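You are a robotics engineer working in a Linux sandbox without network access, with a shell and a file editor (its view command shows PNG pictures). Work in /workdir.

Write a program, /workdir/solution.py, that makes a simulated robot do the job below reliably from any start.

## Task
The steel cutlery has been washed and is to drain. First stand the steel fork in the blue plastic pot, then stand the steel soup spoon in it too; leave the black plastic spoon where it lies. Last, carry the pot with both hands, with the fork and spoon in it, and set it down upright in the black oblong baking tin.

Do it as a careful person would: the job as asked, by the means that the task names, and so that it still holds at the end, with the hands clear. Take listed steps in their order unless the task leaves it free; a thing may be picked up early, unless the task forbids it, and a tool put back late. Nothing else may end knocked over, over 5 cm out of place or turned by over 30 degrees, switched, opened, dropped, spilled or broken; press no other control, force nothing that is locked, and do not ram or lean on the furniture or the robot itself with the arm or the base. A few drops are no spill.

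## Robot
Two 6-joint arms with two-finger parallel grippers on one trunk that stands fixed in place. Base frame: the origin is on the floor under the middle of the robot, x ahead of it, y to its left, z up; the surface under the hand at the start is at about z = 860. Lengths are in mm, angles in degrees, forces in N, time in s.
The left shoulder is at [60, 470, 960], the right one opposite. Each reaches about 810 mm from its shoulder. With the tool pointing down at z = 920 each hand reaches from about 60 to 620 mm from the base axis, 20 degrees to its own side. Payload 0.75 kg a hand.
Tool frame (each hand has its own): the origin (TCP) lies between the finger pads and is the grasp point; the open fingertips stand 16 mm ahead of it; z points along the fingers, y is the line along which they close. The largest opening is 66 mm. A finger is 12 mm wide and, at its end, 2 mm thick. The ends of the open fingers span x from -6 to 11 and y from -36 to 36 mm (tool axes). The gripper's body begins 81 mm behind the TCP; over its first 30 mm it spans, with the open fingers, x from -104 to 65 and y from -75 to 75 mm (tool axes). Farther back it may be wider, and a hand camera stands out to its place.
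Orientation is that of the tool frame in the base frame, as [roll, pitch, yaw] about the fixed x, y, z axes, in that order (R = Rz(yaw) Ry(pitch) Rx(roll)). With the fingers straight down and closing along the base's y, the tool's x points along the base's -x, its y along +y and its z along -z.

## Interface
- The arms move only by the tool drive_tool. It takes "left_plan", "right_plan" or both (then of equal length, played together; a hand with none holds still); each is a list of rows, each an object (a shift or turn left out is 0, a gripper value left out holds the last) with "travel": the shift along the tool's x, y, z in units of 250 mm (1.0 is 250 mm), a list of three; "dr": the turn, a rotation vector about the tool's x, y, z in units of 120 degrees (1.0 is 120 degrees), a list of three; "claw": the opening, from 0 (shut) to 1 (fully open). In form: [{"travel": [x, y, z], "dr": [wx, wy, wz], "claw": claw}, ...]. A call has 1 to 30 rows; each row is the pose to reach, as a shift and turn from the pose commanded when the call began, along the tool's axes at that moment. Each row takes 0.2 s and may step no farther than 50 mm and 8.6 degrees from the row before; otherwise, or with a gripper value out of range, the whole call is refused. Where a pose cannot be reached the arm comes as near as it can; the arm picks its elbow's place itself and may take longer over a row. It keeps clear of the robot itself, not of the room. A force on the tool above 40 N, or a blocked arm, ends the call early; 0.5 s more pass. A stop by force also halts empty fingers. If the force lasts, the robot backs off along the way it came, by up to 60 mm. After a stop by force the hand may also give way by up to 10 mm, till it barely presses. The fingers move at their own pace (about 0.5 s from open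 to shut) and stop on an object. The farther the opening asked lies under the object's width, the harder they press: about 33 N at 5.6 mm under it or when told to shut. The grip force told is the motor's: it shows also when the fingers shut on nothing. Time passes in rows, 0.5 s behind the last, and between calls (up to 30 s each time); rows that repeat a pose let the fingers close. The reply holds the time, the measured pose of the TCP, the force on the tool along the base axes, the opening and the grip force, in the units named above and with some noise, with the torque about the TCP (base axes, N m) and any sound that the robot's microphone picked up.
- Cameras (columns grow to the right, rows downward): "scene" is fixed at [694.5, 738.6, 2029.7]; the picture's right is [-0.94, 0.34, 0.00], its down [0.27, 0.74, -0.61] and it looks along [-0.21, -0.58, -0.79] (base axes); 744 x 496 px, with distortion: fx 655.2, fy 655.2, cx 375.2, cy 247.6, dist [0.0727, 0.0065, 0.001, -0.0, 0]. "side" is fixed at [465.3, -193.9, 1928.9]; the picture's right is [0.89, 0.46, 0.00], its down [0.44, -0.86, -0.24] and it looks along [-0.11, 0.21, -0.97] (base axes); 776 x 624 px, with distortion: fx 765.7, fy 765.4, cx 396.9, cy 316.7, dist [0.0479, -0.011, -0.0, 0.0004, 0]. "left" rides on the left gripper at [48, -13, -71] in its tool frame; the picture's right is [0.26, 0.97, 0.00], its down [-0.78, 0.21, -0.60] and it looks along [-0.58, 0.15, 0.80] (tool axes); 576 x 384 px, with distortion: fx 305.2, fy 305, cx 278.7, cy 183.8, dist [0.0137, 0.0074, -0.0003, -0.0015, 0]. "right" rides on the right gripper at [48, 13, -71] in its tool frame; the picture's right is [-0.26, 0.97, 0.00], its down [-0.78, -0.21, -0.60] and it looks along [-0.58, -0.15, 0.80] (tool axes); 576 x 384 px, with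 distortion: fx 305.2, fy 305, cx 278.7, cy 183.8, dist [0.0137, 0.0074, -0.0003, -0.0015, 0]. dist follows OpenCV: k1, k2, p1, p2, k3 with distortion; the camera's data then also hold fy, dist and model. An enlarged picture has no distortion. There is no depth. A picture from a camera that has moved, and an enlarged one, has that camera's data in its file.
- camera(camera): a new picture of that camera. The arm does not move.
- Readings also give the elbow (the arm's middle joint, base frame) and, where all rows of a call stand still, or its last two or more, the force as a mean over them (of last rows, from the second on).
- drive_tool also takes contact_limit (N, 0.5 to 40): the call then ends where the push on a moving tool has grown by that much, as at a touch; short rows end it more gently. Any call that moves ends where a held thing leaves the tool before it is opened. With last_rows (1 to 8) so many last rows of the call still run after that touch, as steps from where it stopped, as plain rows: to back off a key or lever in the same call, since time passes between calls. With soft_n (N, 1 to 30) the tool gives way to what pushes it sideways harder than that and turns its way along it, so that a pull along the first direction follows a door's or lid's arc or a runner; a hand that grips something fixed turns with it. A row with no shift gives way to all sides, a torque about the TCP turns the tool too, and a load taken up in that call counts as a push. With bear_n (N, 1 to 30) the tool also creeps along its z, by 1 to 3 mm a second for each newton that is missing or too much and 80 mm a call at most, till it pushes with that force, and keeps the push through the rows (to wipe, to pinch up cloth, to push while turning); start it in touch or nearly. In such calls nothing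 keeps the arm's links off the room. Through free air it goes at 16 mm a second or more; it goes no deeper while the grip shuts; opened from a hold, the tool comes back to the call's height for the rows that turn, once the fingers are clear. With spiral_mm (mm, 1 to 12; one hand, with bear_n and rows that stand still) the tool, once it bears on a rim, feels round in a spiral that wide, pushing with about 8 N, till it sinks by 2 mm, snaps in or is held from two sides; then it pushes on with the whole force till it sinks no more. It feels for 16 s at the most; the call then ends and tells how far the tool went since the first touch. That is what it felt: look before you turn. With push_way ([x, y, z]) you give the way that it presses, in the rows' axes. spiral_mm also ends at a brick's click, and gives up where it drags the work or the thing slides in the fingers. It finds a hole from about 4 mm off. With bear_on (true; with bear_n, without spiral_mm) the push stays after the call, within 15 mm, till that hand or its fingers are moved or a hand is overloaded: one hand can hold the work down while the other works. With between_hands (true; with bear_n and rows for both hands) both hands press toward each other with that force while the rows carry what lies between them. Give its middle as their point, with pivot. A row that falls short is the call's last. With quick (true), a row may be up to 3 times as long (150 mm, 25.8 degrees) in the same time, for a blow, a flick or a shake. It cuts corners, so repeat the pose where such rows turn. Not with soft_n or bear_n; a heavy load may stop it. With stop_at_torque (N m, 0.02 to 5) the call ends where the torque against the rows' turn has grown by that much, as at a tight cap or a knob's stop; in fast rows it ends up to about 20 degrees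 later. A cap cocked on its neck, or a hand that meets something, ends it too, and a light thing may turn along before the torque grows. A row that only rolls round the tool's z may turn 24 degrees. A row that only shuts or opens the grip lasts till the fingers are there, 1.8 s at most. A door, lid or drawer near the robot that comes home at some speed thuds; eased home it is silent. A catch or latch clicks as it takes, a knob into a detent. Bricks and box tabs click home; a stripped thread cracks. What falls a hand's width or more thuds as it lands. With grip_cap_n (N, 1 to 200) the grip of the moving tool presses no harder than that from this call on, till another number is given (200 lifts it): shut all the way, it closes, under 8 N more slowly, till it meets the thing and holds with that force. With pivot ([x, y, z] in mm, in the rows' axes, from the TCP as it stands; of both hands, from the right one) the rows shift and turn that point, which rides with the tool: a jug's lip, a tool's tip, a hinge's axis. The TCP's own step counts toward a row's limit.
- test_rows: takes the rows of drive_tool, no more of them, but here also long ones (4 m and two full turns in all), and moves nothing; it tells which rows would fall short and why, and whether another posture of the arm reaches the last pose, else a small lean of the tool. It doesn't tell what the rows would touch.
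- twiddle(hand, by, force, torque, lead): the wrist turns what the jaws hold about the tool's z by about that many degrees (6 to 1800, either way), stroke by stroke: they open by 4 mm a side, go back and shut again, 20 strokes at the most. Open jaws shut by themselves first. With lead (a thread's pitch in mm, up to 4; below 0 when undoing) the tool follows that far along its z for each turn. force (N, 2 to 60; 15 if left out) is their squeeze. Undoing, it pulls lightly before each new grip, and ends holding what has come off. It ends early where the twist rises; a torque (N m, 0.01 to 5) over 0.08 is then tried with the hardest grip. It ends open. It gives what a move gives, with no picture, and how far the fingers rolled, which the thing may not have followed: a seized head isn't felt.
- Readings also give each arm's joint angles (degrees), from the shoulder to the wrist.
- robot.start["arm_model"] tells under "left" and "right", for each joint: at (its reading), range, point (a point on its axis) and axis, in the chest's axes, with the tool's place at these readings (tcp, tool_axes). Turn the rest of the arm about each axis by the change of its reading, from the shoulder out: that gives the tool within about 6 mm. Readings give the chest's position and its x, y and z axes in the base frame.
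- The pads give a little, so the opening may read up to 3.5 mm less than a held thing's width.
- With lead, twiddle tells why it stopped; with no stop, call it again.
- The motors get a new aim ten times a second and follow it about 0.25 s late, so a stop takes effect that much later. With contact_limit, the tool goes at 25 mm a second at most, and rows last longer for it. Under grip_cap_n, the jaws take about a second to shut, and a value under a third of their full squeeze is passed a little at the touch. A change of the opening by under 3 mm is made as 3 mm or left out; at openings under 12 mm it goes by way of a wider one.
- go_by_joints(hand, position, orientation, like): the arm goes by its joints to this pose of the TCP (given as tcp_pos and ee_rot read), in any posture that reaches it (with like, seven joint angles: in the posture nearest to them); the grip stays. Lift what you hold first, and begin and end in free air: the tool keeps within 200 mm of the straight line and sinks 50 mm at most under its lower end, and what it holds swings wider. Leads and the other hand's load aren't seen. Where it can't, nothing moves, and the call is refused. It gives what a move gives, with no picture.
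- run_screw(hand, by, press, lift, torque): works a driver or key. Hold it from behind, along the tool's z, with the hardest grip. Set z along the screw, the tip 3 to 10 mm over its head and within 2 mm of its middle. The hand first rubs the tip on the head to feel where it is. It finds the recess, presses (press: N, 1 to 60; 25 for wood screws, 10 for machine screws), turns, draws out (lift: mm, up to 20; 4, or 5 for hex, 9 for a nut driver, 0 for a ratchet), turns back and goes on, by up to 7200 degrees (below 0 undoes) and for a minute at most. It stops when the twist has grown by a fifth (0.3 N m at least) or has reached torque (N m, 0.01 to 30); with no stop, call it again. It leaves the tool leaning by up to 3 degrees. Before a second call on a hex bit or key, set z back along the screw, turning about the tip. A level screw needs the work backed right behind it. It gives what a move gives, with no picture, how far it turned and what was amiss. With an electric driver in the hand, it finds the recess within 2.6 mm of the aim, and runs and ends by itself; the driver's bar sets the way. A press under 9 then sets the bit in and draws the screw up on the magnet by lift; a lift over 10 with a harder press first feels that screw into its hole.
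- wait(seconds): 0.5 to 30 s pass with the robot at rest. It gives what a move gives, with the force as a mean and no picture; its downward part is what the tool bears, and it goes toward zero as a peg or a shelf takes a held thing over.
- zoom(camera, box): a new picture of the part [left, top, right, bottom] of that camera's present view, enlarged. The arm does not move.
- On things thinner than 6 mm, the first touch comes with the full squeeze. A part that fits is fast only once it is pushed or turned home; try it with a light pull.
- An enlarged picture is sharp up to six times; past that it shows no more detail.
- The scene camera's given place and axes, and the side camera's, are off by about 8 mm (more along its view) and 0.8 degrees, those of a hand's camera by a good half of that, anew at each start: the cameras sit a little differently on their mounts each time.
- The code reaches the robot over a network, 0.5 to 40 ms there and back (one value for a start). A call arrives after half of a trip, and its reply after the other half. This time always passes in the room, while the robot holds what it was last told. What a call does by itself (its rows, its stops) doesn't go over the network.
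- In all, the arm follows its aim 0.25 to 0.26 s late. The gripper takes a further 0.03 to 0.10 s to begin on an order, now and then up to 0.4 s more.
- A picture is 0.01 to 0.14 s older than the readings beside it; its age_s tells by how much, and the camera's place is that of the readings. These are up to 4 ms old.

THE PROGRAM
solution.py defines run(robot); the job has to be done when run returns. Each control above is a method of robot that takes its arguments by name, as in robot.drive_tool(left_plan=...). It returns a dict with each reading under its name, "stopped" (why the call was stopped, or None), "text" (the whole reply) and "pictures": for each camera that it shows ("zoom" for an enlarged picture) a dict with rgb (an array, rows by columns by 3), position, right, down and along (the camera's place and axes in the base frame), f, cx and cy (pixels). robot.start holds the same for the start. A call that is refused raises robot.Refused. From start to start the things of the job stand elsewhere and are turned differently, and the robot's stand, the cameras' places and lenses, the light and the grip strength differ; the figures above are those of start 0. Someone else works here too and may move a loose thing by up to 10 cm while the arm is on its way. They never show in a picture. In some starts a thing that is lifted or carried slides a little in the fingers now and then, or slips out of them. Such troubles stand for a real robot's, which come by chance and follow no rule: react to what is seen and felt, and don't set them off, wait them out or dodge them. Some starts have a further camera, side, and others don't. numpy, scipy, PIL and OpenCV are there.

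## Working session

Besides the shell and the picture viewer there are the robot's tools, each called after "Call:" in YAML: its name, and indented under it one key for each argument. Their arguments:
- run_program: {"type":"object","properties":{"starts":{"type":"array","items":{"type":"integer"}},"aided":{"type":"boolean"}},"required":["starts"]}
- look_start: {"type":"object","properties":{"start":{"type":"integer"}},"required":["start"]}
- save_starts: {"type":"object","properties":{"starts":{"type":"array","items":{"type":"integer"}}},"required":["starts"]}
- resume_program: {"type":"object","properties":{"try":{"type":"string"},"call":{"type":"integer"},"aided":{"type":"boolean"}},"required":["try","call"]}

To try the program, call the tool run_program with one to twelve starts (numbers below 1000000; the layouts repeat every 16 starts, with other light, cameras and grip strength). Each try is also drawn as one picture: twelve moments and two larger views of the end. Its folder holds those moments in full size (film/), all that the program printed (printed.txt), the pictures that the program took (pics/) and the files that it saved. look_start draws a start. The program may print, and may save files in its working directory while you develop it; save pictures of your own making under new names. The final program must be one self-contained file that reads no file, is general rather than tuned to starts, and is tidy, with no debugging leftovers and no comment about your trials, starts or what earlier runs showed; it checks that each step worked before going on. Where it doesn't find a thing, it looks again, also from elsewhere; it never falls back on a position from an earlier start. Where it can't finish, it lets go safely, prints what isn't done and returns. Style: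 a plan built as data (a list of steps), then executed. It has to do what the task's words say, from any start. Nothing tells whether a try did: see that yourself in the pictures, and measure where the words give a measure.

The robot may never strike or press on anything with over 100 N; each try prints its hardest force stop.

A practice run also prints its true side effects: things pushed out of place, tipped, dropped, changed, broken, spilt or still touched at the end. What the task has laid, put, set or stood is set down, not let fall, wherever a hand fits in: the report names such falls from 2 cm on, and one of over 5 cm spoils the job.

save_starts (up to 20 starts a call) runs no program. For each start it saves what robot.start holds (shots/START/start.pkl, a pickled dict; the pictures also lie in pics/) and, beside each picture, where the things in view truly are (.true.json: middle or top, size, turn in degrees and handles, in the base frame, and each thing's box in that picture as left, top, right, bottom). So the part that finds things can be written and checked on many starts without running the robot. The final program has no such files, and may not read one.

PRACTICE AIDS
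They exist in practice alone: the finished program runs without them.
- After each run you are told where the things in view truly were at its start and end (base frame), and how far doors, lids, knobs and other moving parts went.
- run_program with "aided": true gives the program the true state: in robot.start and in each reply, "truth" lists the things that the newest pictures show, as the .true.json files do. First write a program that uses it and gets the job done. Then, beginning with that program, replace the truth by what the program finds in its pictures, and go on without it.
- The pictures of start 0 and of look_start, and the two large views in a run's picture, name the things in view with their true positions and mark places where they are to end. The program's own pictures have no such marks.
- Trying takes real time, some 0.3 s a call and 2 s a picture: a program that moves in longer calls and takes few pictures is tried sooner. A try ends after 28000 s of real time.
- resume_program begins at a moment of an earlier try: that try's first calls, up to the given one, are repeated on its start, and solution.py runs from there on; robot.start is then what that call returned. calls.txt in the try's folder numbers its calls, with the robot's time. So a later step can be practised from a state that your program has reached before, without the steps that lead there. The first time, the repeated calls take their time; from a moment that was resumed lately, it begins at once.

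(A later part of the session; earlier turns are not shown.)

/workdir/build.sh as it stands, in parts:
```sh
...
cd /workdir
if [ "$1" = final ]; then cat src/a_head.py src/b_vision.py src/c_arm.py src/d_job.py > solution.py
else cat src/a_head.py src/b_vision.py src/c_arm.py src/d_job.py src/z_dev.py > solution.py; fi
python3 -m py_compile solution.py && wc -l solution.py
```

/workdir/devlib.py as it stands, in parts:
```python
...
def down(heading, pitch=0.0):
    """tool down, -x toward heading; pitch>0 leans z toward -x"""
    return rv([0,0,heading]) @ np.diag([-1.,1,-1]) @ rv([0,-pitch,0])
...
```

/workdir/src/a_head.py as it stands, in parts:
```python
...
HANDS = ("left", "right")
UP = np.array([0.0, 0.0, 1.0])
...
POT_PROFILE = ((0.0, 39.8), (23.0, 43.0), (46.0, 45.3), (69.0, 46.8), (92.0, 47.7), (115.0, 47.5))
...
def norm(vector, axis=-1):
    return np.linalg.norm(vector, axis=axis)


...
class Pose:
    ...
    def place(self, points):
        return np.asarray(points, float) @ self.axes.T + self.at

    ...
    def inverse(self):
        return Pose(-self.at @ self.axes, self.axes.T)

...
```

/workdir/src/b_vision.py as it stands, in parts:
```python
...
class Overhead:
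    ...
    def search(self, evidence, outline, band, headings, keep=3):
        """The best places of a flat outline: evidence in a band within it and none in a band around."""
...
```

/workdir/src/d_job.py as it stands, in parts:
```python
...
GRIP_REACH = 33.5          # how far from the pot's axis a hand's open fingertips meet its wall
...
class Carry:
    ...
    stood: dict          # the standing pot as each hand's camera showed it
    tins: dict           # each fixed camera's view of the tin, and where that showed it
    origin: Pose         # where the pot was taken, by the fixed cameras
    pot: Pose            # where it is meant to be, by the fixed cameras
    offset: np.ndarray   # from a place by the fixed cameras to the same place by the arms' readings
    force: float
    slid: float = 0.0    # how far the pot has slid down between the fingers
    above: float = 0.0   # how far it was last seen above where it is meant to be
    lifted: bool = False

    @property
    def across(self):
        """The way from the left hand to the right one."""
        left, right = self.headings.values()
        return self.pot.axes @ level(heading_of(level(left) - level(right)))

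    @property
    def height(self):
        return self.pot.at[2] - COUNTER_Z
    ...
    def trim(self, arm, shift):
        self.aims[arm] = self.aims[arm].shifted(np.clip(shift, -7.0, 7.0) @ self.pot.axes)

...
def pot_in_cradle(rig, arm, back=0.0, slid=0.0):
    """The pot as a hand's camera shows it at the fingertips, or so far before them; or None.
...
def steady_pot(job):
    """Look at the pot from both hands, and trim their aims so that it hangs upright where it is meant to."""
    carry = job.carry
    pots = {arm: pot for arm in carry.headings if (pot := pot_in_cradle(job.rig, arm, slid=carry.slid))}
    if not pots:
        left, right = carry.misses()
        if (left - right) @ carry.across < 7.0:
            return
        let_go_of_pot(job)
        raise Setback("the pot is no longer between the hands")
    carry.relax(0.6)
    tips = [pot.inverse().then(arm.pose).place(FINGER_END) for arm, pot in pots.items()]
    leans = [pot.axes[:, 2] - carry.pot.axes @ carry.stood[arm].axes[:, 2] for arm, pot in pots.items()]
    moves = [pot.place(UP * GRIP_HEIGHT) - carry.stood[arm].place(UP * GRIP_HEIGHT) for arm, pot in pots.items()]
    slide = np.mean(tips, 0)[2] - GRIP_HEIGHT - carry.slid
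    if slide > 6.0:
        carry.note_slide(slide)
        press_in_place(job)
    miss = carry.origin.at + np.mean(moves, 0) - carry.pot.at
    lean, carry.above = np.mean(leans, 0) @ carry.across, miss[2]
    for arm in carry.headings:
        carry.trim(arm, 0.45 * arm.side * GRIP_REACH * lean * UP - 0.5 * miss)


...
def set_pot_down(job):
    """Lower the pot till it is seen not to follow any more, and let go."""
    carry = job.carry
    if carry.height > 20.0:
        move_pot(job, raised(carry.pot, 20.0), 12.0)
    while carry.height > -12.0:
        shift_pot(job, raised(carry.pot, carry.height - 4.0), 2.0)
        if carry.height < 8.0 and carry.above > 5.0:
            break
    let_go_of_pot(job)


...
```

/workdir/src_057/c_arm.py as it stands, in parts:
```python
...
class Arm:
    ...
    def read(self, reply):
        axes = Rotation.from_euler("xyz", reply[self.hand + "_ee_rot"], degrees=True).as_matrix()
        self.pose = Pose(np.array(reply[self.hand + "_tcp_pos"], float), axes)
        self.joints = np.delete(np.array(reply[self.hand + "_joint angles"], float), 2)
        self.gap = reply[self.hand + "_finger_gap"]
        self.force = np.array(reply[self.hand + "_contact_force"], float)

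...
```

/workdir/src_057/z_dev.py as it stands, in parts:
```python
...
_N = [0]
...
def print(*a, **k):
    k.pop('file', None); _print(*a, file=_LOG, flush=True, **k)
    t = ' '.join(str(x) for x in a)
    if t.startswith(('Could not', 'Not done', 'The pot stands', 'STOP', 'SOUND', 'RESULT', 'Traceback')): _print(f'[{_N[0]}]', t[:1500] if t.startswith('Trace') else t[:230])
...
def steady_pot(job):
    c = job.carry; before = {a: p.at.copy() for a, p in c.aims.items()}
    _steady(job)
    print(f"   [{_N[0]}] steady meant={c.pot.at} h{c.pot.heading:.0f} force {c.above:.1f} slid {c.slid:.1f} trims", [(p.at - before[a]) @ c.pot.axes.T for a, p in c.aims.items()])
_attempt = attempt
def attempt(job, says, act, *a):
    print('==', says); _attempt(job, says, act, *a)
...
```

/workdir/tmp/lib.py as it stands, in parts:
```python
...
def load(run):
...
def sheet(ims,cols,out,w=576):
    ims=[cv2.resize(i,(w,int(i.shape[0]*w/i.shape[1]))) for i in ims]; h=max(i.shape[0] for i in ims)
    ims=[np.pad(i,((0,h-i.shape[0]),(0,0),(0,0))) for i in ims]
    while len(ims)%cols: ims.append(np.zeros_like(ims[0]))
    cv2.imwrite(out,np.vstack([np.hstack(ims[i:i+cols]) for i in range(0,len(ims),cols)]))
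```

View /workdir/tmp/ends.png

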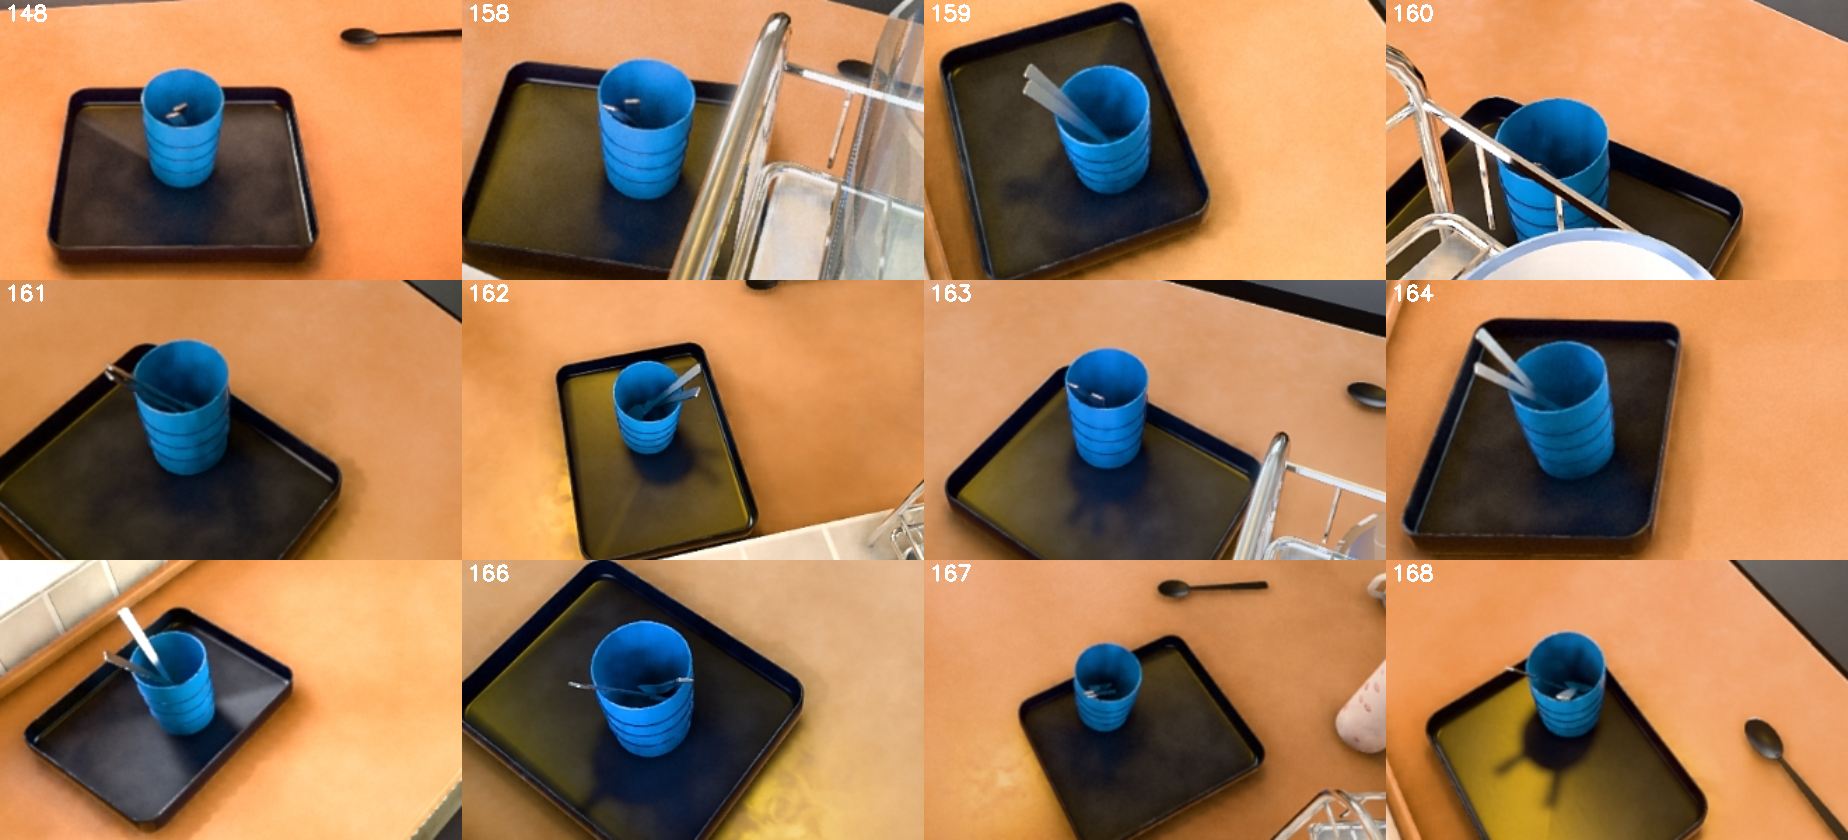

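```bash
cd /workdir && cat > tmp/tilts.py <<'E'
import re,glob,sys,numpy as np
for f in sorted(glob.glob('/workdir/runs/*/trace.txt')):
    run=f.split('/')[-2]
    if int(run[:3])<int(sys.argv[1]): continue
    T=[]; cur=[]
    for l in open(f):
        if l.startswith('== take the pot'): T=[]
        m=re.search(r'best_of pot_in_cradle.*t([\d.]+)>',l)
        if m: cur.append(float(m[1]))
        if 'steady meant' in l and cur: T.append(np.mean(cur[-2:])); cur=[]
    if T and max(T)>float(sys.argv[2]): print(run,' '.join(f'{t:.0f}' for t in T))
E
python3 tmp/tilts.py 51 11; grep -n -A200 "== lift the pot" runs/057_start162/trace.txt | grep -E "steady|best_of|==" | cut -c1-180 | head -90
```

```text
051_start103 16 18 18 18 20 19 22 22 21 20 20 19 20 20 20 20 21 21 21 21 20 19
051_start109 10 13 13 12 12 12 11 10 10 11 11 11 11 12 11 11 11 11 11 11 11 11 9
052_start114 12 15 15 16 17 17 16 16 16 17 17 17 18 17 18 18 18 17 17 16 16 16 15
052_start115 7 7 5 6 7 7 6 8 7 8 8 8 9 9 11 14 15 15 14 14 14 14 13
052_start118 9 16 16 16 15 15 15 15 15 15 15 15 15 16 16 16 15 15 15 15 14
052_start119 9 10 11 9 8 15 14 13 14 13 13 14 14 14 15 15 15 16 16 16 15 10 8 8
053_start124 7 7 6 5 5 3 6 6 10 9 6 7 4 3 9 11 11 9 8 6 4 4
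053_start125 6 7 8 9 10 9 10 10 11 11 11 11 12 12 10 10 10 10 10 10 10 9 4 4
053_start130 9 11 12 12 12 13 13 13 13 13 13 14 14 15 15 14 14 14 13 14 13 6 4
053_start135 8 9 10 8 8 12 10 10 10 12 13 14 14 14 16 16 17 17 15 15 15 15 9 7
054_start135 8 7 8 7 9 15 13 12 13 13 13 13 14 14 14 15 15 14 13 13 14 12 8 7
054_start139 6 6 9 8 8 12 12 11 11 11 12 13 12 13 13 12 13 13 14 14 14 12 12 12 11 4 4
054_start143 7 7 8 7 9 11 11 11 11 10 10 10 10 11 9 10 10 10 10 10 10
055_start146 10 13 12 12 13 12 14 14 15 15 15 15 15 17 18 17 18 18 18 19 18
055_start147 7 8 9 9 8 9 10 10 11 12 11 11 12 13 12 14 14 14 12 12 12 12 12 9 7 7
055_start151 8 10 10 10 9 15 12 13 14 14 14 14 14 15 14 16 16 16 17 15 15 14 7 8
057_start159 5 6 6 7 7 9 11 13 11 10 10 8 6 8 8 9 8 8 7 7 7 7
057_start162 12 12 12 14 14 14 16 16 15 16 16 16 16 18 18 18 18 19 20 20 20
057_start166 9 16 16 16 16 16 16 16 15 15 15 15 15 15 15 15 15 15 15 14 14
057_start167 14 16 16 18 17 17 20 20 18 18 17 17 18 17 16 18 18 18 18 18 18 10 8 9
061_start300012 5 6 8 6 6 7 4 4 5 5 5 5 5 5 5 5 6 8 10 9 14 14 14
191:== lift the pot
198-   [176] best_of pot_in_cradle 0.41/0.76 0.41/0.80 0.40/0.73 [] -> <[375.   38.2 864.1] h-80 t12.4>
199-   [177] best_of pot_in_cradle 0.35/0.96 0.35/0.96 0.35/0.95 [] -> <[384.9  58.  865.1] h80 t10.8>
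200-   [177] steady meant=[370.9  59.  867. ] h0 force -1.4 slid 0.0 trims [array([-1. , -0.3,  0.8]), array([-0.8, -0.2,  0.6])]
203-   [179] best_of pot_in_cradle 0.41/0.83 0.41/0.82 0.41/0.77 [] -> <[375.3  38.3 873.6] h-80 t12.6>
204-   [180] best_of pot_in_cradle 0.34/0.96 0.34/0.98 0.35/0.96 [] -> <[384.3  57.6 874.6] h80 t10.7>
205-   [180] steady meant=[370.9  59.  876.1] h0 force -1.1 slid 0.0 trims [array([-0.7, -0.3,  0.7]), array([-0.9, -0.3,  0.4])]
208-   [182] best_of pot_in_cradle 0.39/0.89 0.39/0.89 0.39/0.87 [] -> <[375.5  39.3 885.3] h-80 t13.0>
209-   [183] best_of pot_in_cradle 0.35/0.89 0.36/0.91 0.35/0.96 [] -> <[384.   58.1 886.4] h80 t11.2>
210-[184] t=245.8 move<press_in_place<steady_pot l n=4 p=[342.5  90.6 974. ] d=[ 1.3  0.3 -3.1] dR=[0.3 0.5 0.5] F=[1.8, 12.5, -11.2] gap=66.0 g=0.1
211-[184] t=245.8 move<press_in_place<steady_pot r n=4 p=[359.3   8.3 979.4] d=[ 1.   0.9 -1.6] dR=[-0.3  0.1 -0.3] F=[2.2, -10.8, -9.6] gap=66.0 g=0.1
212-   [184] steady meant=[370.9  59.  881.8] h0 force 4.9 slid 6.1 trims [array([-0.3, -0.4,  3.7]), array([-0.6, -0.5,  3.6])]
214:== lift the pot
217-   [186] best_of pot_in_cradle 0.41/0.86 0.41/0.82 [] -> <[377.6  34.  897.4] h-80 t15.3>
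218-   [187] best_of pot_in_cradle 0.34/0.91 0.34/0.91 [] -> <[385.9  52.3 898.4] h80 t13.0>
219-   [187] steady meant=[370.9  59.  895.4] h0 force 2.7 slid 6.1 trims [array([ 0.2, -0.1, -0.4]), array([-0.7,  0.1, -2.3])]
222-   [189] best_of pot_in_cradle 0.41/0.82 0.40/0.84 [] -> <[378.2  35.8 912.8] h-80 t15.5>
223-   [190] best_of pot_in_cradle 0.34/0.93 0.34/0.93 [] -> <[385.4  53.  913.6] h80 t12.7>
224-   [190] steady meant=[370.9  59.  913. ] h0 force 0.4 slid 6.1 trims [array([ 0. , -0.2,  0.5]), array([-0.5, -0.1, -1. ])]
227-   [192] best_of pot_in_cradle 0.41/0.89 0.41/0.88 [] -> <[379.1  35.5 915.8] h-80 t15.5>
228-   [193] best_of pot_in_cradle 0.34/0.91 0.34/0.93 [] -> <[385.8  52.8 916.1] h80 t12.7>
229-   [193] steady meant=[370.9  59.  915. ] h0 force 1.2 slid 6.1 trims [array([-0.3,  0.1,  0.2]), array([-0.7, -0. , -1.3])]
230-== set the pot down in the tin
233-   [195] best_of pot_in_cradle 0.39/0.83 0.39/0.84 0.39/0.84 [] -> <[406.   42.2 914.5] h-80 t16.8>
234-   [196] best_of pot_in_cradle 0.37/0.81 0.37/0.85 [] -> <[412.1  58.8 916.6] h81 t15.1>
235-   [196] steady meant=[397.1  53.8 915. ] h0 force 0.0 slid 6.1 trims [array([ 0.1,  0.1, -1.4]), array([-0.1, -0.1,  1.4])]
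238-   [198] best_of pot_in_cradle 0.38/0.79 0.38/0.80 0.38/0.80 [] -> <[431.1  33.5 913. ] h-80 t16.6>
239-   [199] best_of pot_in_cradle 0.37/0.90 0.36/0.93 [] -> <[437.9  49.9 915.4] h81 t14.7>
240-   [199] steady meant=[423.2  48.6 915. ] h0 force -1.2 slid 6.1 trims [array([ 0.9, -0.3, -0.1]), array([ 0.5, -0.2,  1.2])]
243-   [201] best_of pot_in_cradle 0.39/0.81 0.39/0.81 0.38/0.80 [] -> <[458.6  24.1 913.8] h-80 t16.7>
244-   [202] best_of pot_in_cradle 0.35/0.93 0.35/0.93 0.35/0.95 [] -> <[465.2  40.7 916. ] h80 t14.2>
245-   [202] steady meant=[449.4  43.4 915. ] h0 force -0.5 slid 6.1 trims [array([ 0.4, -0.4,  0.3]), array([-0.1,  0.2,  0.2])]
248-   [204] best_of pot_in_cradle 0.39/0.79 0.39/0.81 0.39/0.81 [] -> <[485.   19.2 914.1] h-80 t17.0>
249-   [205] best_of pot_in_cradle 0.37/0.92 0.36/0.93 0.36/0.95 [] -> <[492.1  36.9 916.5] h80 t14.8>
250-   [205] steady meant=[475.6  38.2 915. ] h0 force -0.2 slid 6.1 trims [array([ 0.2, -0.5,  0.1]), array([ 0.1, -0.2,  0.1])]
253-   [207] best_of pot_in_cradle 0.39/0.83 0.40/0.78 0.39/0.84 [] -> <[512.   14.  913.7] h-80 t17.0>
254-   [208] best_of pot_in_cradle 0.36/0.91 0.36/0.91 0.36/0.93 [] -> <[519.2  31.9 916.6] h80 t15.0>
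255-   [208] steady meant=[501.7  33.  915. ] h0 force -0.4 slid 6.1 trims [array([ 0. , -0.2, -0. ]), array([-0.4,  0.5,  0.4])]
258-   [210] best_of pot_in_cradle 0.39/0.81 0.39/0.81 0.39/0.83 [] -> <[539.3   8.  913.8] h-80 t17.2>
259-   [211] best_of pot_in_cradle 0.36/0.91 0.35/0.89 0.36/0.93 [] -> <[545.5  23.8 917.1] h80 t15.0>
260-   [211] steady meant=[527.9  27.8 915. ] h0 force -0.1 slid 6.1 trims [array([-0.5,  0. ,  0.2]), array([-0.4,  0.3, -0.1])]
263-   [213] best_of pot_in_cradle 0.39/0.76 0.39/0.76 0.39/0.76 [] -> <[565.    3.  913.3] h-80 t17.5>
264-   [214] best_of pot_in_cradle 0.35/0.88 0.35/0.86 0.36/0.89 [] -> <[570.7  19.8 916.7] h80 t15.0>
265-   [214] steady meant=[554.   22.6 915. ] h0 force -0.6 slid 6.1 trims [array([ 0.2, -0.4,  0.5]), array([-0.1,  0. ,  0.2])]
268-   [217] best_of pot_in_cradle 0.39/0.83 0.39/0.84 0.39/0.85 [] -> <[568.4  10.8 906.5] h-80 t19.1>
269-   [218] best_of pot_in_cradle 0.36/0.88 0.37/0.90 0.36/0.90 [] -> <[573.6  28.3 910.7] h81 t17.0>
270-   [218] steady meant=[554.   22.6 907.5] h0 force -0.3 slid 6.1 trims [array([-0.6, -0.6, -1. ]), array([-0.8, -0.9,  1.3])]
273-   [220] best_of pot_in_cradle 0.39/0.74 0.39/0.76 0.39/0.76 [] -> <[568.1   6.4 900.4] h-80 t19.7>
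274-   [221] best_of pot_in_cradle 0.38/0.83 0.36/0.95 0.36/0.93 [] -> <[572.9  23.5 902.9] h81 t17.2>
275-   [221] steady meant=[554.   22.6 900. ] h0 force 0.1 slid 6.1 trims [array([ 0.3,  0.1, -0.6]), array([-0.2, -0. ,  0.5])]
278-   [224] best_of pot_in_cradle 0.41/0.80 0.40/0.80 0.40/0.77 [] -> <[567.3  -1.9 891.3] h-81 t19.7>
279-   [225] best_of pot_in_cradle 0.34/0.95 0.36/0.93 0.34/0.96 [] -> <[572.8  16.  893.1] h80 t16.9>
280-   [225] steady meant=[554.   22.6 890. ] h0 force 0.7 slid 6.1 trims [array([0.4, 0.4, 0.3]), array([ 0. ,  0.8, -1. ])]
283-   [227] best_of pot_in_cradle 0.40/0.80 0.41/0.82 0.40/0.80 [] -> <[566.8  -0.2 881.2] h-81 t19.3>
284-   [228] best_of pot_in_cradle 0.35/0.89 0.34/0.89 0.34/0.89 [] -> <[573.1  17.9 883.2] h80 t17.0>
285-   [228] steady meant=[554.   22.6 880. ] h0 force 0.8 slid 6.1 trims [array([ 0.3,  0.4, -0. ]), array([ 0.2,  0.5, -0.8])]
288-   [231] best_of pot_in_cradle 0.39/0.85 0.39/0.83 0.39/0.84 [] -> <[569.3   5.  874.1] h-80 t20.2>
289-   [232] best_of pot_in_cradle 0.38/0.82 0.38/0.87 0.37/0.90 [] -> <[575.4  24.3 876.5] h81 t18.4>
290-   [232] steady meant=[554.   22.6 876. ] h0 force -2.7 slid 6.1 trims [array([ 0. , -0.2,  0.9]), array([-0.4, -0.2,  1.8])]
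293-   [234] best_of pot_in_cradle 0.39/0.83 0.39/0.83 0.31/0.41 [] -> <[571.3   6.6 873.3] h-80 t21.4>
294-   [235] best_of pot_in_cradle 0.38/0.85 0.37/0.85 0.38/0.83 [] -> <[576.5  25.1 875.8] h81 t19.1>
295-   [235] steady meant=[554.   22.6 872. ] h0 force 0.2 slid 6.1 trims [array([-0.3, -0.6, -0.6]), array([-0.5, -0.4,  0.5])]
298-   [237] best_of pot_in_cradle 0.39/0.75 0.39/0.76 0.39/0.79 [] -> <[569.5   1.4 869.6] h-81 t21.0>
299-   [238] best_of pot_in_cradle 0.36/0.90 0.36/0.91 0.36/0.89 [] -> <[575.8  19.8 872.8] h81 t18.9>
300-   [238] steady meant=[554.   22.6 868. ] h0 force 1.0 slid 6.1 trims [array([ 0.2, -0.4, -0.1]), array([ 0.1, -0.3, -0.8])]
303-   [240] best_of pot_in_cradle 0.39/0.71 0.39/0.76 0.39/0.79 [] -> <[569.5  -0.  870. ] h-81 t21.1>
304-   [241] best_of pot_in_cradle 0.36/0.89 0.36/0.89 0.36/0.88 [] -> <[576.2  20.2 873.1] h80 t18.7>
305-   [241] steady meant=[554.   22.6 864. ] h0 force 5.3 slid 6.1 trims [array([ 0. , -0.6, -2.2]), array([-0.1, -0.4, -3.1])]
310-== see the pot stand in the tin
317-   [253] best_of find_pot 1.00/0.96 [] -> <[578.   10.7 860.1] h0 t0.1>
332-== take the left hand away
333-== take the right hand away
```

```bash
cd /workdir && python3 - <<'E'
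p='src/d_job.py'; s=open(p).read()
s=s.replace('''    lifted: bool = False

''','''    lean: np.ndarray = field(default_factory=lambda: np.zeros(3))      # how far its axis was last seen off plumb
    lifted: bool = False

''')
s=s.replace('''    lean, carry.above = np.mean(leans, 0) @ carry.across, miss[2]
    for arm in carry.headings:
        carry.trim(arm, 0.45 * arm.side * GRIP_REACH * lean * UP - 0.5 * miss)
''','''    carry.lean, carry.above = np.mean(leans, 0) * [1, 1, 0], miss[2]
    for arm in carry.headings:
        carry.trim(arm, 0.45 * arm.side * GRIP_REACH * (carry.lean @ carry.across) * UP - 0.5 * miss)
''')
open(p,'w').write(s)
p='src/z_dev.py'; s=open(p).read()
s=s.replace('''slid {c.slid:.1f} trims"''','''slid {c.slid:.1f} lean {np.degrees(c.lean[:2])} trims"''')
s=s.replace("_attempt = attempt\n","""_sight = sight_carried_pot
def sight_carried_pot(job):
    b = job.carry.pot.at; _sight(job); print(f"   [{_N[0]}] sighted miss", job.carry.pot.at - b, 'local', job.room.tin.inverse().place(job.carry.pot.at))
_attempt = attempt
""")
open(p,'w').write(s)
E
./build.sh; for r in 051_start103 052_start114 052_start118 055_start146 057_start162 057_start166 057_start167; do grep -E "choose_headings|choose_grasp" runs/$r/trace.txt | tail -3 | tr '\n' ' '; echo; done
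```

```text
2003 solution.py
   [72] choose_grasp  [] -> Grasp(right s42 a0)    [74] choose_grasp  [] -> Grasp(right s42 a0)    [141] choose_headings  [] -> {left: -80, right: 80} 
   [75] choose_grasp  [] -> Grasp(right s42 a0)    [77] choose_grasp  [] -> Grasp(right s42 a0)    [137] choose_headings  [] -> {left: -80, right: 80} 
   [78] choose_grasp  [] -> Grasp(right s42 a0)    [80] choose_grasp  [] -> Grasp(right s42 a0)    [147] choose_headings  [] -> {left: -80, right: 80} 
   [71] choose_grasp  [] -> Grasp(right s42 a0)    [73] choose_grasp  [] -> Grasp(right s42 a0)    [134] choose_headings  [] -> {left: -80, right: 80} 
   [69] choose_grasp  [] -> Grasp(right s42 a0)    [71] choose_grasp  [] -> Grasp(right s42 a0)    [149] choose_headings  [] -> {left: -80, right: 80} 
   [104] choose_grasp  [] -> Grasp(right s42 a0)    [106] choose_grasp  [] -> Grasp(right s42 a0)    [182] choose_headings  [] -> {left: -80, right: 80} 
   [79] choose_grasp  [] -> Grasp(right s42 a0)    [81] choose_grasp  [] -> Grasp(right s42 a0)    [154] choose_headings  [] -> {left: -80, right: 80} 
```

Call:
run_program:
  starts: [300012,103,162,167,146,166]
  aided: true

```text
start 300012: the program ran to its end; ended at 373 s after 295 calls; force stops 0; side effects: none; picture: runs/062_start300012/film.png
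truly, at the start (base frame, mm): fork middle [294.0, 230.0, 863.0], turned -90.0 degrees; cutlery pot middle [381.0, 177.0, 918.0], turned -123.0 degrees; soup spoon middle [271.0, -64.0, 863.0], turned -112.0 degrees; pie tin middle [632.0, 204.0, 877.0], turned -82.0 degrees; salad spoon middle [324.0, 400.0, 863.0], turned -90.0 degrees; drinking bottle cap middle [600.0, 560.0, 1077.0], turned -90.0 degrees
truly, at the end (base frame, mm): fork middle [609.0, 113.0, 948.0], turned 158.0 degrees; cutlery pot middle [586.0, 122.0, 922.0], turned -140.0 degrees; soup spoon middle [601.0, 114.0, 947.0], turned 157.0 degrees; pie tin middle [632.0, 204.0, 877.0], turned -82.0 degrees; salad spoon middle [324.0, 400.0, 863.0], turned -90.0 degrees
[77] Could not pick up the spoon: the spoon is not where it was seen.
[85] Could not pick up the spoon: the spoon is not where it was seen.
[93] Could not pick up the spoon: the spoon is not where it was seen.
[100] Could not pick up the spoon: the spoon is not where it was seen.
[295] The pot stands in the tin with the fork and the spoon in it.

start 103: the program ran to its end; ended at 311 s after 269 calls; force stops 0; side effects: none; picture: runs/062_start103/film.png
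truly, at the start (base frame, mm): fork middle [281.0, 168.0, 863.0], turned -171.0 degrees; cutlery pot middle [353.0, 50.0, 918.0], turned -90.0 degrees; soup spoon middle [319.0, -172.0, 863.0], turned -15.0 degrees; pie tin middle [596.0, 170.0, 877.0], turned -67.0 degrees; salad spoon middle [323.0, 350.0, 863.0], turned -90.0 degrees
truly, at the end (base frame, mm): fork middle [590.0, 94.0, 945.0], turned 170.0 degrees; cutlery pot middle [570.0, 92.0, 922.0], turned -86.0 degrees; soup spoon middle [589.0, 82.0, 948.0], turned -173.0 degrees; pie tin middle [596.0, 170.0, 877.0], turned -67.0 degrees; salad spoon middle [323.0, 350.0, 863.0], turned -90.0 degrees
truly, parts that move: cutlery drawer slides from 0 (shut) to 351 (open) mm: 0 at the start, 0 to 0 on the way, 0 at the end; utensil drawer slides from 0 (shut) to 351 (open) mm: 0 at the start, 0 to 0 on the way, 0 at the end
[269] The pot stands in the tin with the fork and the spoon in it.

start 162: the program ran to its end; ended at 319 s after 269 calls; force stops 0; side effects: none; picture: runs/062_start162/film.png
truly, at the start (base frame, mm): fork middle [279.0, 187.0, 863.0], turned -89.0 degrees; cutlery pot middle [376.0, 50.0, 918.0], turned -90.0 degrees; soup spoon middle [276.0, -53.0, 862.0], turned 15.0 degrees; pie tin middle [610.0, 13.0, 877.0], turned 0.0 degrees; salad spoon middle [346.0, 350.0, 863.0], turned -90.0 degrees; drinking bottle cap middle [600.0, 510.0, 1077.0], turned -90.0 degrees
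truly, at the end (base frame, mm): fork middle [581.0, 25.0, 946.0], turned -176.0 degrees; cutlery pot middle [562.0, 14.0, 922.0], turned -98.0 degrees; soup spoon middle [564.0, 36.0, 946.0], turned -122.0 degrees; pie tin middle [610.0, 13.0, 877.0], turned 0.0 degrees; salad spoon middle [346.0, 350.0, 863.0], turned -90.0 degrees
truly, parts that move: utensil drawer slides from 0 (shut) to 351 (open) mm: 0 at the start, 0 to 0 on the way, 0 at the end
[180] Could not lift the pot: it has slid between the fingers.
[269] The pot stands in the tin with the fork and the spoon in it.

start 167: the program ran to its end; ended at 317 s after 265 calls; force stops 0; side effects: none; picture: runs/062_start167/film.png
truly, at the start (base frame, mm): fork middle [281.0, 168.0, 863.0], turned -171.0 degrees; cutlery pot middle [353.0, 50.0, 918.0], turned -90.0 degrees; soup spoon middle [319.0, -172.0, 863.0], turned -15.0 degrees; pie tin middle [596.0, 170.0, 877.0], turned -67.0 degrees; salad spoon middle [323.0, 350.0, 863.0], turned -90.0 degrees
truly, at the end (base frame, mm): fork middle [581.0, 83.0, 945.0], turned 155.0 degrees; cutlery pot middle [564.0, 89.0, 922.0], turned -101.0 degrees; soup spoon middle [579.0, 71.0, 949.0], turned 170.0 degrees; pie tin middle [596.0, 170.0, 877.0], turned -67.0 degrees; salad spoon middle [323.0, 350.0, 863.0], turned -90.0 degrees
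[265] The pot stands in the tin with the fork and the spoon in it.

start 146: the program ran to its end; ended at 312 s after 257 calls; force stops 0; side effects: none; picture: runs/062_start146/film.png
truly, at the start (base frame, mm): fork middle [279.0, 187.0, 863.0], turned -89.0 degrees; cutlery pot middle [376.0, 50.0, 918.0], turned -90.0 degrees; soup spoon middle [276.0, -53.0, 862.0], turned 15.0 degrees; pie tin middle [610.0, 13.0, 877.0], turned 0.0 degrees; salad spoon middle [346.0, 350.0, 863.0], turned -90.0 degrees
truly, at the end (base frame, mm): fork middle [563.0, 32.0, 946.0], turned -178.0 degrees; cutlery pot middle [544.0, 19.0, 922.0], turned -93.0 degrees; soup spoon middle [559.0, 26.0, 947.0], turned -157.0 degrees; pie tin middle [610.0, 13.0, 877.0], turned 0.0 degrees; salad spoon middle [346.0, 350.0, 863.0], turned -90.0 degrees
truly, parts that move: cutlery drawer slides from 0 (shut) to 351 (open) mm: 0 at the start, 0 to 0 on the way, 0 at the end; utensil drawer slides from 0 (shut) to 351 (open) mm: 0 at the start, 0 to 0 on the way, 0 at the end
[180] Could not set the pot down in the tin: it has slid between the fingers.
[257] The pot stands in the tin with the fork and the spoon in it.

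start 166: the program ran to its end; ended at 507 s after 418 calls; force stops 0; side effects: none; picture: runs/062_start166/film.png
truly, at the start (base frame, mm): fork middle [258.0, 180.0, 863.0], turned 86.0 degrees; cutlery pot middle [387.0, 50.0, 918.0], turned -90.0 degrees; soup spoon middle [361.0, -145.0, 863.0], turned 75.0 degrees; pie tin middle [575.0, -36.0, 877.0], turned 88.0 degrees; salad spoon middle [357.0, 350.0, 863.0], turned -90.0 degrees
truly, at the end (base frame, mm): fork middle [577.0, -6.0, 951.0], turned 174.0 degrees; cutlery pot middle [555.0, -10.0, 922.0], turned -85.0 degrees; soup spoon middle [568.0, 5.0, 945.0], turned -135.0 degrees; pie tin middle [575.0, -36.0, 877.0], turned 88.0 degrees; salad spoon middle [357.0, 350.0, 863.0], turned -90.0 degrees
truly, parts that move: towel drawer slides from 0 (shut) to 351 (open) mm: 0 at the start, 0 to 0 on the way, 0 at the end
[16] Could not pick up the fork: the fork is no longer under the hand.
[53] STOP time: 80.8 | left_tcp_pos: [322.6, 162.1, 937.7] | left_ee_rot: [-179.9, -10.0, -91.9] | left_contact_force: [-1.0, -0.4, -0.2] | left_wrist_torque: [-0.06, -0.18, -0.02] | left_finger_gap: 0.0 | left_gripper_force: 17.4 | le
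[53] Could not pick up the fork: stopped in row 7 (left hand): the held thing left the tool; the commanded pose is now the measured one.
[54] Could not stand the fork in the pot: the fork is not in the hand.
[121] Could not stand the fork in the pot: this grip on the fork will not do.
[158] STOP time: 220.2 | left_tcp_pos: [273.2, 302.1, 1058.7] | left_ee_rot: [179.7, 9.8, 99.9] | left_contact_force: [-4.5, 1.4, -4.5] | left_wrist_torque: [-0.12, -0.37, 0.09] | left_finger_gap: 0.0 | left_gripper_force: 17.2 | left_j
[158] Could not stand the fork in the pot: stopped in row 7 (left hand): the held thing left the tool; the commanded pose is now the measured one.
[159] Could not stand the fork in the pot: the fork is not in the hand.
[418] The pot stands in the tin with the fork and the spoon in it.
```

```bash
cd /workdir && cat > tmp/lean.py <<'E'
import re,glob,sys,numpy as np
for f in sorted(glob.glob(f'/workdir/runs/{sys.argv[1]}_*/trace.txt')):
    out=[];t='';on=False
    for l in open(f):
        if l.startswith('== take the pot'): on=True
        m=re.search(r'TRUTH.*cutlery pot \(\[(.*)\], (.*), (\d+)\)',l)
        if m: t=m[3]
        m=re.search(r'steady meant=\[.* ([\d.]+) *\] h.*lean \[(.*?)\]',l)
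        if m: v=[float(x) for x in m[2].split()]; out.append(f'{float(m[1])-860:.0f}:({v[0]:.0f},{v[1]:.0f})'+(f'={t}' if t else ''))
        if 'sighted' in l or 'righted' in l: out.append('\n'+l.strip()+'\n')
    print(f.split('/')[-2],' '.join(out),'\n')
E
python3 tmp/lean.py 062
```

```text
062_start103 7:(-1,-3)=5 16:(-1,-5)=5 28:(-1,-2)=4 43:(-1,-2)=2 55:(-1,-0)=1 55:(-1,5)=5 55:(-1,4)=5 55:(-1,0)=1 55:(-1,-0)=1 55:(-1,-2)=2 55:(-1,-4)=3 55:(-1,-5)=4 55:(-1,-4)=3 
[210] sighted miss [-9.  2.  0.] local [-56.2  61.6  55. ]
 55:(-2,-4)=2 
[216] sighted miss [0. 2. 0.] local [-59.7  53.2  55. ]
 48:(-2,1)=5 40:(-3,4)=6 30:(-3,4)=6 20:(-3,4)=6 16:(-3,4)=6 12:(-3,3)=6 8:(-3,4)=6 4:(-3,3)=5 0:(-2,2)=4 

062_start146 7:(-5,1)=5 16:(-6,1)=6 28:(-6,0)=6 43:(-6,-0)=6 55:(-7,-0)=8 55:(-9,0)=9 48:(-10,-0)=11 55:(-12,-0)=12 55:(-12,-1)=13 55:(-13,0)=13 55:(-13,0)=13 55:(-13,-0)=14 55:(-13,-1)=14 
[201] sighted miss [1. 8. 0.] local [-60.5   8.   55. ]
 48:(-14,1)=15 40:(-14,-0)=14 30:(-13,-0)=14 20:(-14,-1)=14 16:(-13,-0)=14 12:(-14,-0)=14 8:(-13,0)=14 4:(-12,1)=13 0:(-2,-1)=1 -4:(-2,-0)=0 

062_start162 7:(-8,-0)=8 8:(-13,-3)=14 17:(-13,2)=14 30:(-13,3)=14 45:(-13,5)=15 55:(-13,-1)=14 55:(-14,-4)=15 55:(-14,-1)=15 55:(-14,-1)=15 55:(-14,0)=14 55:(-14,1)=15 55:(-15,-0)=15 55:(-15,-1)=16 
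[216] sighted miss [12.5 -1.   0. ] local [-49.   -1.1  55. ]
 48:(-16,-1)=16 40:(-15,-4)=17 30:(-15,1)=16 20:(-15,2)=16 16:(-14,1)=15 12:(-14,0)=15 8:(-14,-0)=15 4:(-14,-0)=15 0:(-13,-0)=14 

062_start166 7:(0,-0)=0 16:(0,-0)=0 28:(0,-0)=0 43:(0,-1)=1 55:(0,-1)=1 55:(-0,0)=1 55:(0,1)=1 55:(0,0)=0 55:(0,-0)=0 55:(0,1)=1 55:(0,1)=1 55:(0,0)=1 
[362] sighted miss [-2.5  6.   0. ] local [26.4 20.7 55. ]
 48:(0,-1)=1 40:(-0,0)=0 30:(-0,-0)=1 20:(-0,1)=1 16:(-1,2)=2 12:(-0,-4)=4 8:(0,-4)=5 4:(0,0)=1 0:(-0,1)=0 -4:(-0,0)=0 

062_start167 7:(-3,-1)=4 16:(-4,-0)=5 28:(-5,0)=6 43:(-4,-3)=6 55:(-5,-2)=6 55:(-8,3)=10 55:(-8,1)=8 55:(-9,-1)=10 55:(-8,-3)=9 55:(-8,-2)=10 55:(-9,-3)=10 55:(-9,-4)=11 55:(-9,-4)=11 
[211] sighted miss [-2.5  2.   0. ] local [-58.7  55.5  55. ]
 48:(-7,2)=8 40:(-8,3)=10 30:(-8,4)=10 20:(-8,4)=10 16:(-8,3)=10 12:(-8,1)=9 8:(-8,1)=9 4:(-7,-0)=8 0:(-2,1)=2 -4:(-1,0)=0 

062_start300012 7:(0,-2)=2 16:(-0,-1)=2 28:(3,-1)=1 43:(1,-1)=1 55:(3,1)=0 55:(-1,1)=1 55:(-1,0)=1 55:(2,1)=0 55:(3,1)=1 55:(-1,1)=1 55:(-2,1)=1 55:(2,1)=1 55:(-3,2)=1 
[239] sighted miss [-3.  9.  0.] local [-72.7  55.8  55. ]
 48:(-0,1)=1 40:(-0,2)=1 30:(-2,1)=1 20:(-1,0)=1 16:(-1,-0)=2 12:(2,-1)=2 8:(-1,0)=1 4:(-0,-1)=2 0:(-2,0)=1 -4:(-4,2)=0 
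```

```bash
cd /workdir && python3 - <<'E'
p='src/d_job.py'; s=open(p).read()
s=s.replace('''    """Lower the pot till it is seen not to follow any more, and let go."""''','''    """Lower the pot till it is seen not to follow any more, and let go.  A leaning pot lands on the edge
    of its foot first, and is righted by going on down."""''')
s=s.replace("carry.above > 5.0:","carry.above > 5.0 + POT_PROFILE[0][1] * norm(carry.lean):")
open(p,'w').write(s)
E
sed -n '/== pick up the spoon/,/== stand the spoon/p' runs/062_start300012/trace.txt | grep -v "^\[[0-9]*\] t=" | cut -c1-190 | head -70
cat > tmp/a.py <<'E'
exec(open('/workdir/tmp/lib.py').read())
start,log=load('062_start300012')
ns=[n for n in range(60,115) if log[n][0]=='camera' and log[n][1]['camera'] in HANDS]
print(ns)
ims=[cv2.imread(list(log[n][2]['pictures'].values())[0]['file']) for n in ns[:6]]
sheet(ims,3,'tmp/a.png')
E
python3 tmp/a.py
```

```text
== pick up the spoon
   [74] best_of find_pot 1.00/0.87 [] -> <[384.4 183.7 859.8] h0 t0.0>
   [74] find_pot  [] -> <[384.4 183.7 859.8] h0 t0.0>
   [75] recognise  ['spoon'] -> <[311.3  25.9 856.1] h-112 t2.0>
   [75] survey  [] -> {pot: <[384.4 183.7 859.8] h0 t0.0>, tin: <[629.8 217.6 860. ] h98 t0.0>, spoon: <[312.1  35.  865. ] h-112 t0.0>}
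   [75] choose_grasp  [] -> Grasp(left s42 a10)
   [77] best_of pot_near 0.00/0.00 0.00/0.00 0.00/0.00 [] -> None
   [77] recognise  ['spoon'] -> None
Could not pick up the spoon: the spoon is not where it was seen.
== pick up the spoon
   [82] best_of find_pot 1.00/0.97 [] -> <[384.7 177.1 859.9] h0 t0.1>
   [82] find_pot  [] -> <[384.7 177.1 859.9] h0 t0.1>
   [83] recognise  ['spoon'] -> <[307.5  25.4 851.4] h-112 t2.7>
   [83] survey  [] -> {pot: <[384.7 177.1 859.9] h0 t0.1>, tin: <[633.3 203.8 860. ] h98 t0.0>, spoon: <[311.1  25.6 865. ] h-112 t0.0>}
   [83] choose_grasp  [] -> Grasp(left s42 a10)
   [85] best_of pot_near 0.00/0.00 0.00/0.00 0.00/0.00 [] -> None
Could not pick up the spoon: the spoon is not where it was seen.
== pick up the spoon
   [90] best_of find_pot 1.00/0.91 [] -> <[384.4 183.7 859.8] h0 t0.0>
   [90] find_pot  [] -> <[384.4 183.7 859.8] h0 t0.0>
   [91] recognise  ['spoon'] -> <[311.2  25.7 855.9] h-112 t2.0>
   [91] survey  [] -> {pot: <[384.4 183.7 859.8] h0 t0.0>, tin: <[629.8 217.7 860. ] h98 t0.0>, spoon: <[312.1  35.1 865. ] h-112 t0.0>}
   [91] choose_grasp  [] -> Grasp(left s42 a20)
   [93] best_of pot_near 0.00/0.00 0.00/0.00 0.00/0.00 [] -> None
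   [93] recognise  ['spoon'] -> None
Could not pick up the spoon: the spoon is not where it was seen.
== pick up the spoon
   [97] best_of find_pot 1.00/0.97 [] -> <[384.8 177.1 859.9] h0 t0.1>
   [97] find_pot  [] -> <[384.8 177.1 859.9] h0 t0.1>
   [98] recognise  ['spoon'] -> <[307.4  25.4 851.3] h-112 t2.8>
   [98] survey  [] -> {pot: <[384.8 177.1 859.9] h0 t0.1>, tin: <[633.2 203.9 860. ] h98 t0.0>, spoon: <[311.1  25.6 865. ] h-112 t0.0>}
   [98] choose_grasp  [] -> Grasp(left s42 a10)
   [100] best_of pot_near 0.00/0.00 0.00/0.00 0.00/0.00 [] -> None
Could not pick up the spoon: the spoon is not where it was seen.
== pick up the spoon
   [105] best_of find_pot 1.00/0.89 [] -> <[384.4 183.7 859.8] h0 t0.0>
   [105] find_pot  [] -> <[384.4 183.7 859.8] h0 t0.0>
   [106] recognise  ['spoon'] -> <[311.3  26.1 856.2] h-112 t2.0>
   [106] survey  [] -> {pot: <[384.4 183.7 859.8] h0 t0.0>, tin: <[629.8 217.6 860. ] h98 t0.0>, spoon: <[312.1  35.1 865. ] h-112 t0.0>}
   [106] choose_grasp  [] -> Grasp(left s42 a30)
   [108] best_of pot_near 0.00/0.00 0.00/0.00 0.00/0.00 [] -> None
   [108] recognise  ['spoon'] -> None
   [108] recognise  ['spoon'] -> <[308.   24.  857.3] h-112 t2.2>
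   [108] choose_grasp  [] -> Grasp(left s42 a30)
   [112] best_of home_in 1.00/0.84 0.86/0.32 1.00/0.33 1.00/0.84 0.76/0.46 1.00/0.35 1.00/0.84 0.77/0.48 1.00/0.32 [] -> <[307.   25.1 863.6] h-112 t1.3>
   [116] best_of home_in 0.89/0.92 0.89/0.92 1.00/0.36 0.89/0.92 0.88/0.92 0.93/0.29 0.90/0.92 0.85/0.27 1.00/0.37 [] -> <[305.4  23.4 863.3] h-112 t0.9>
== stand the spoon in the pot
[77, 85, 93, 100, 108, 112]
```

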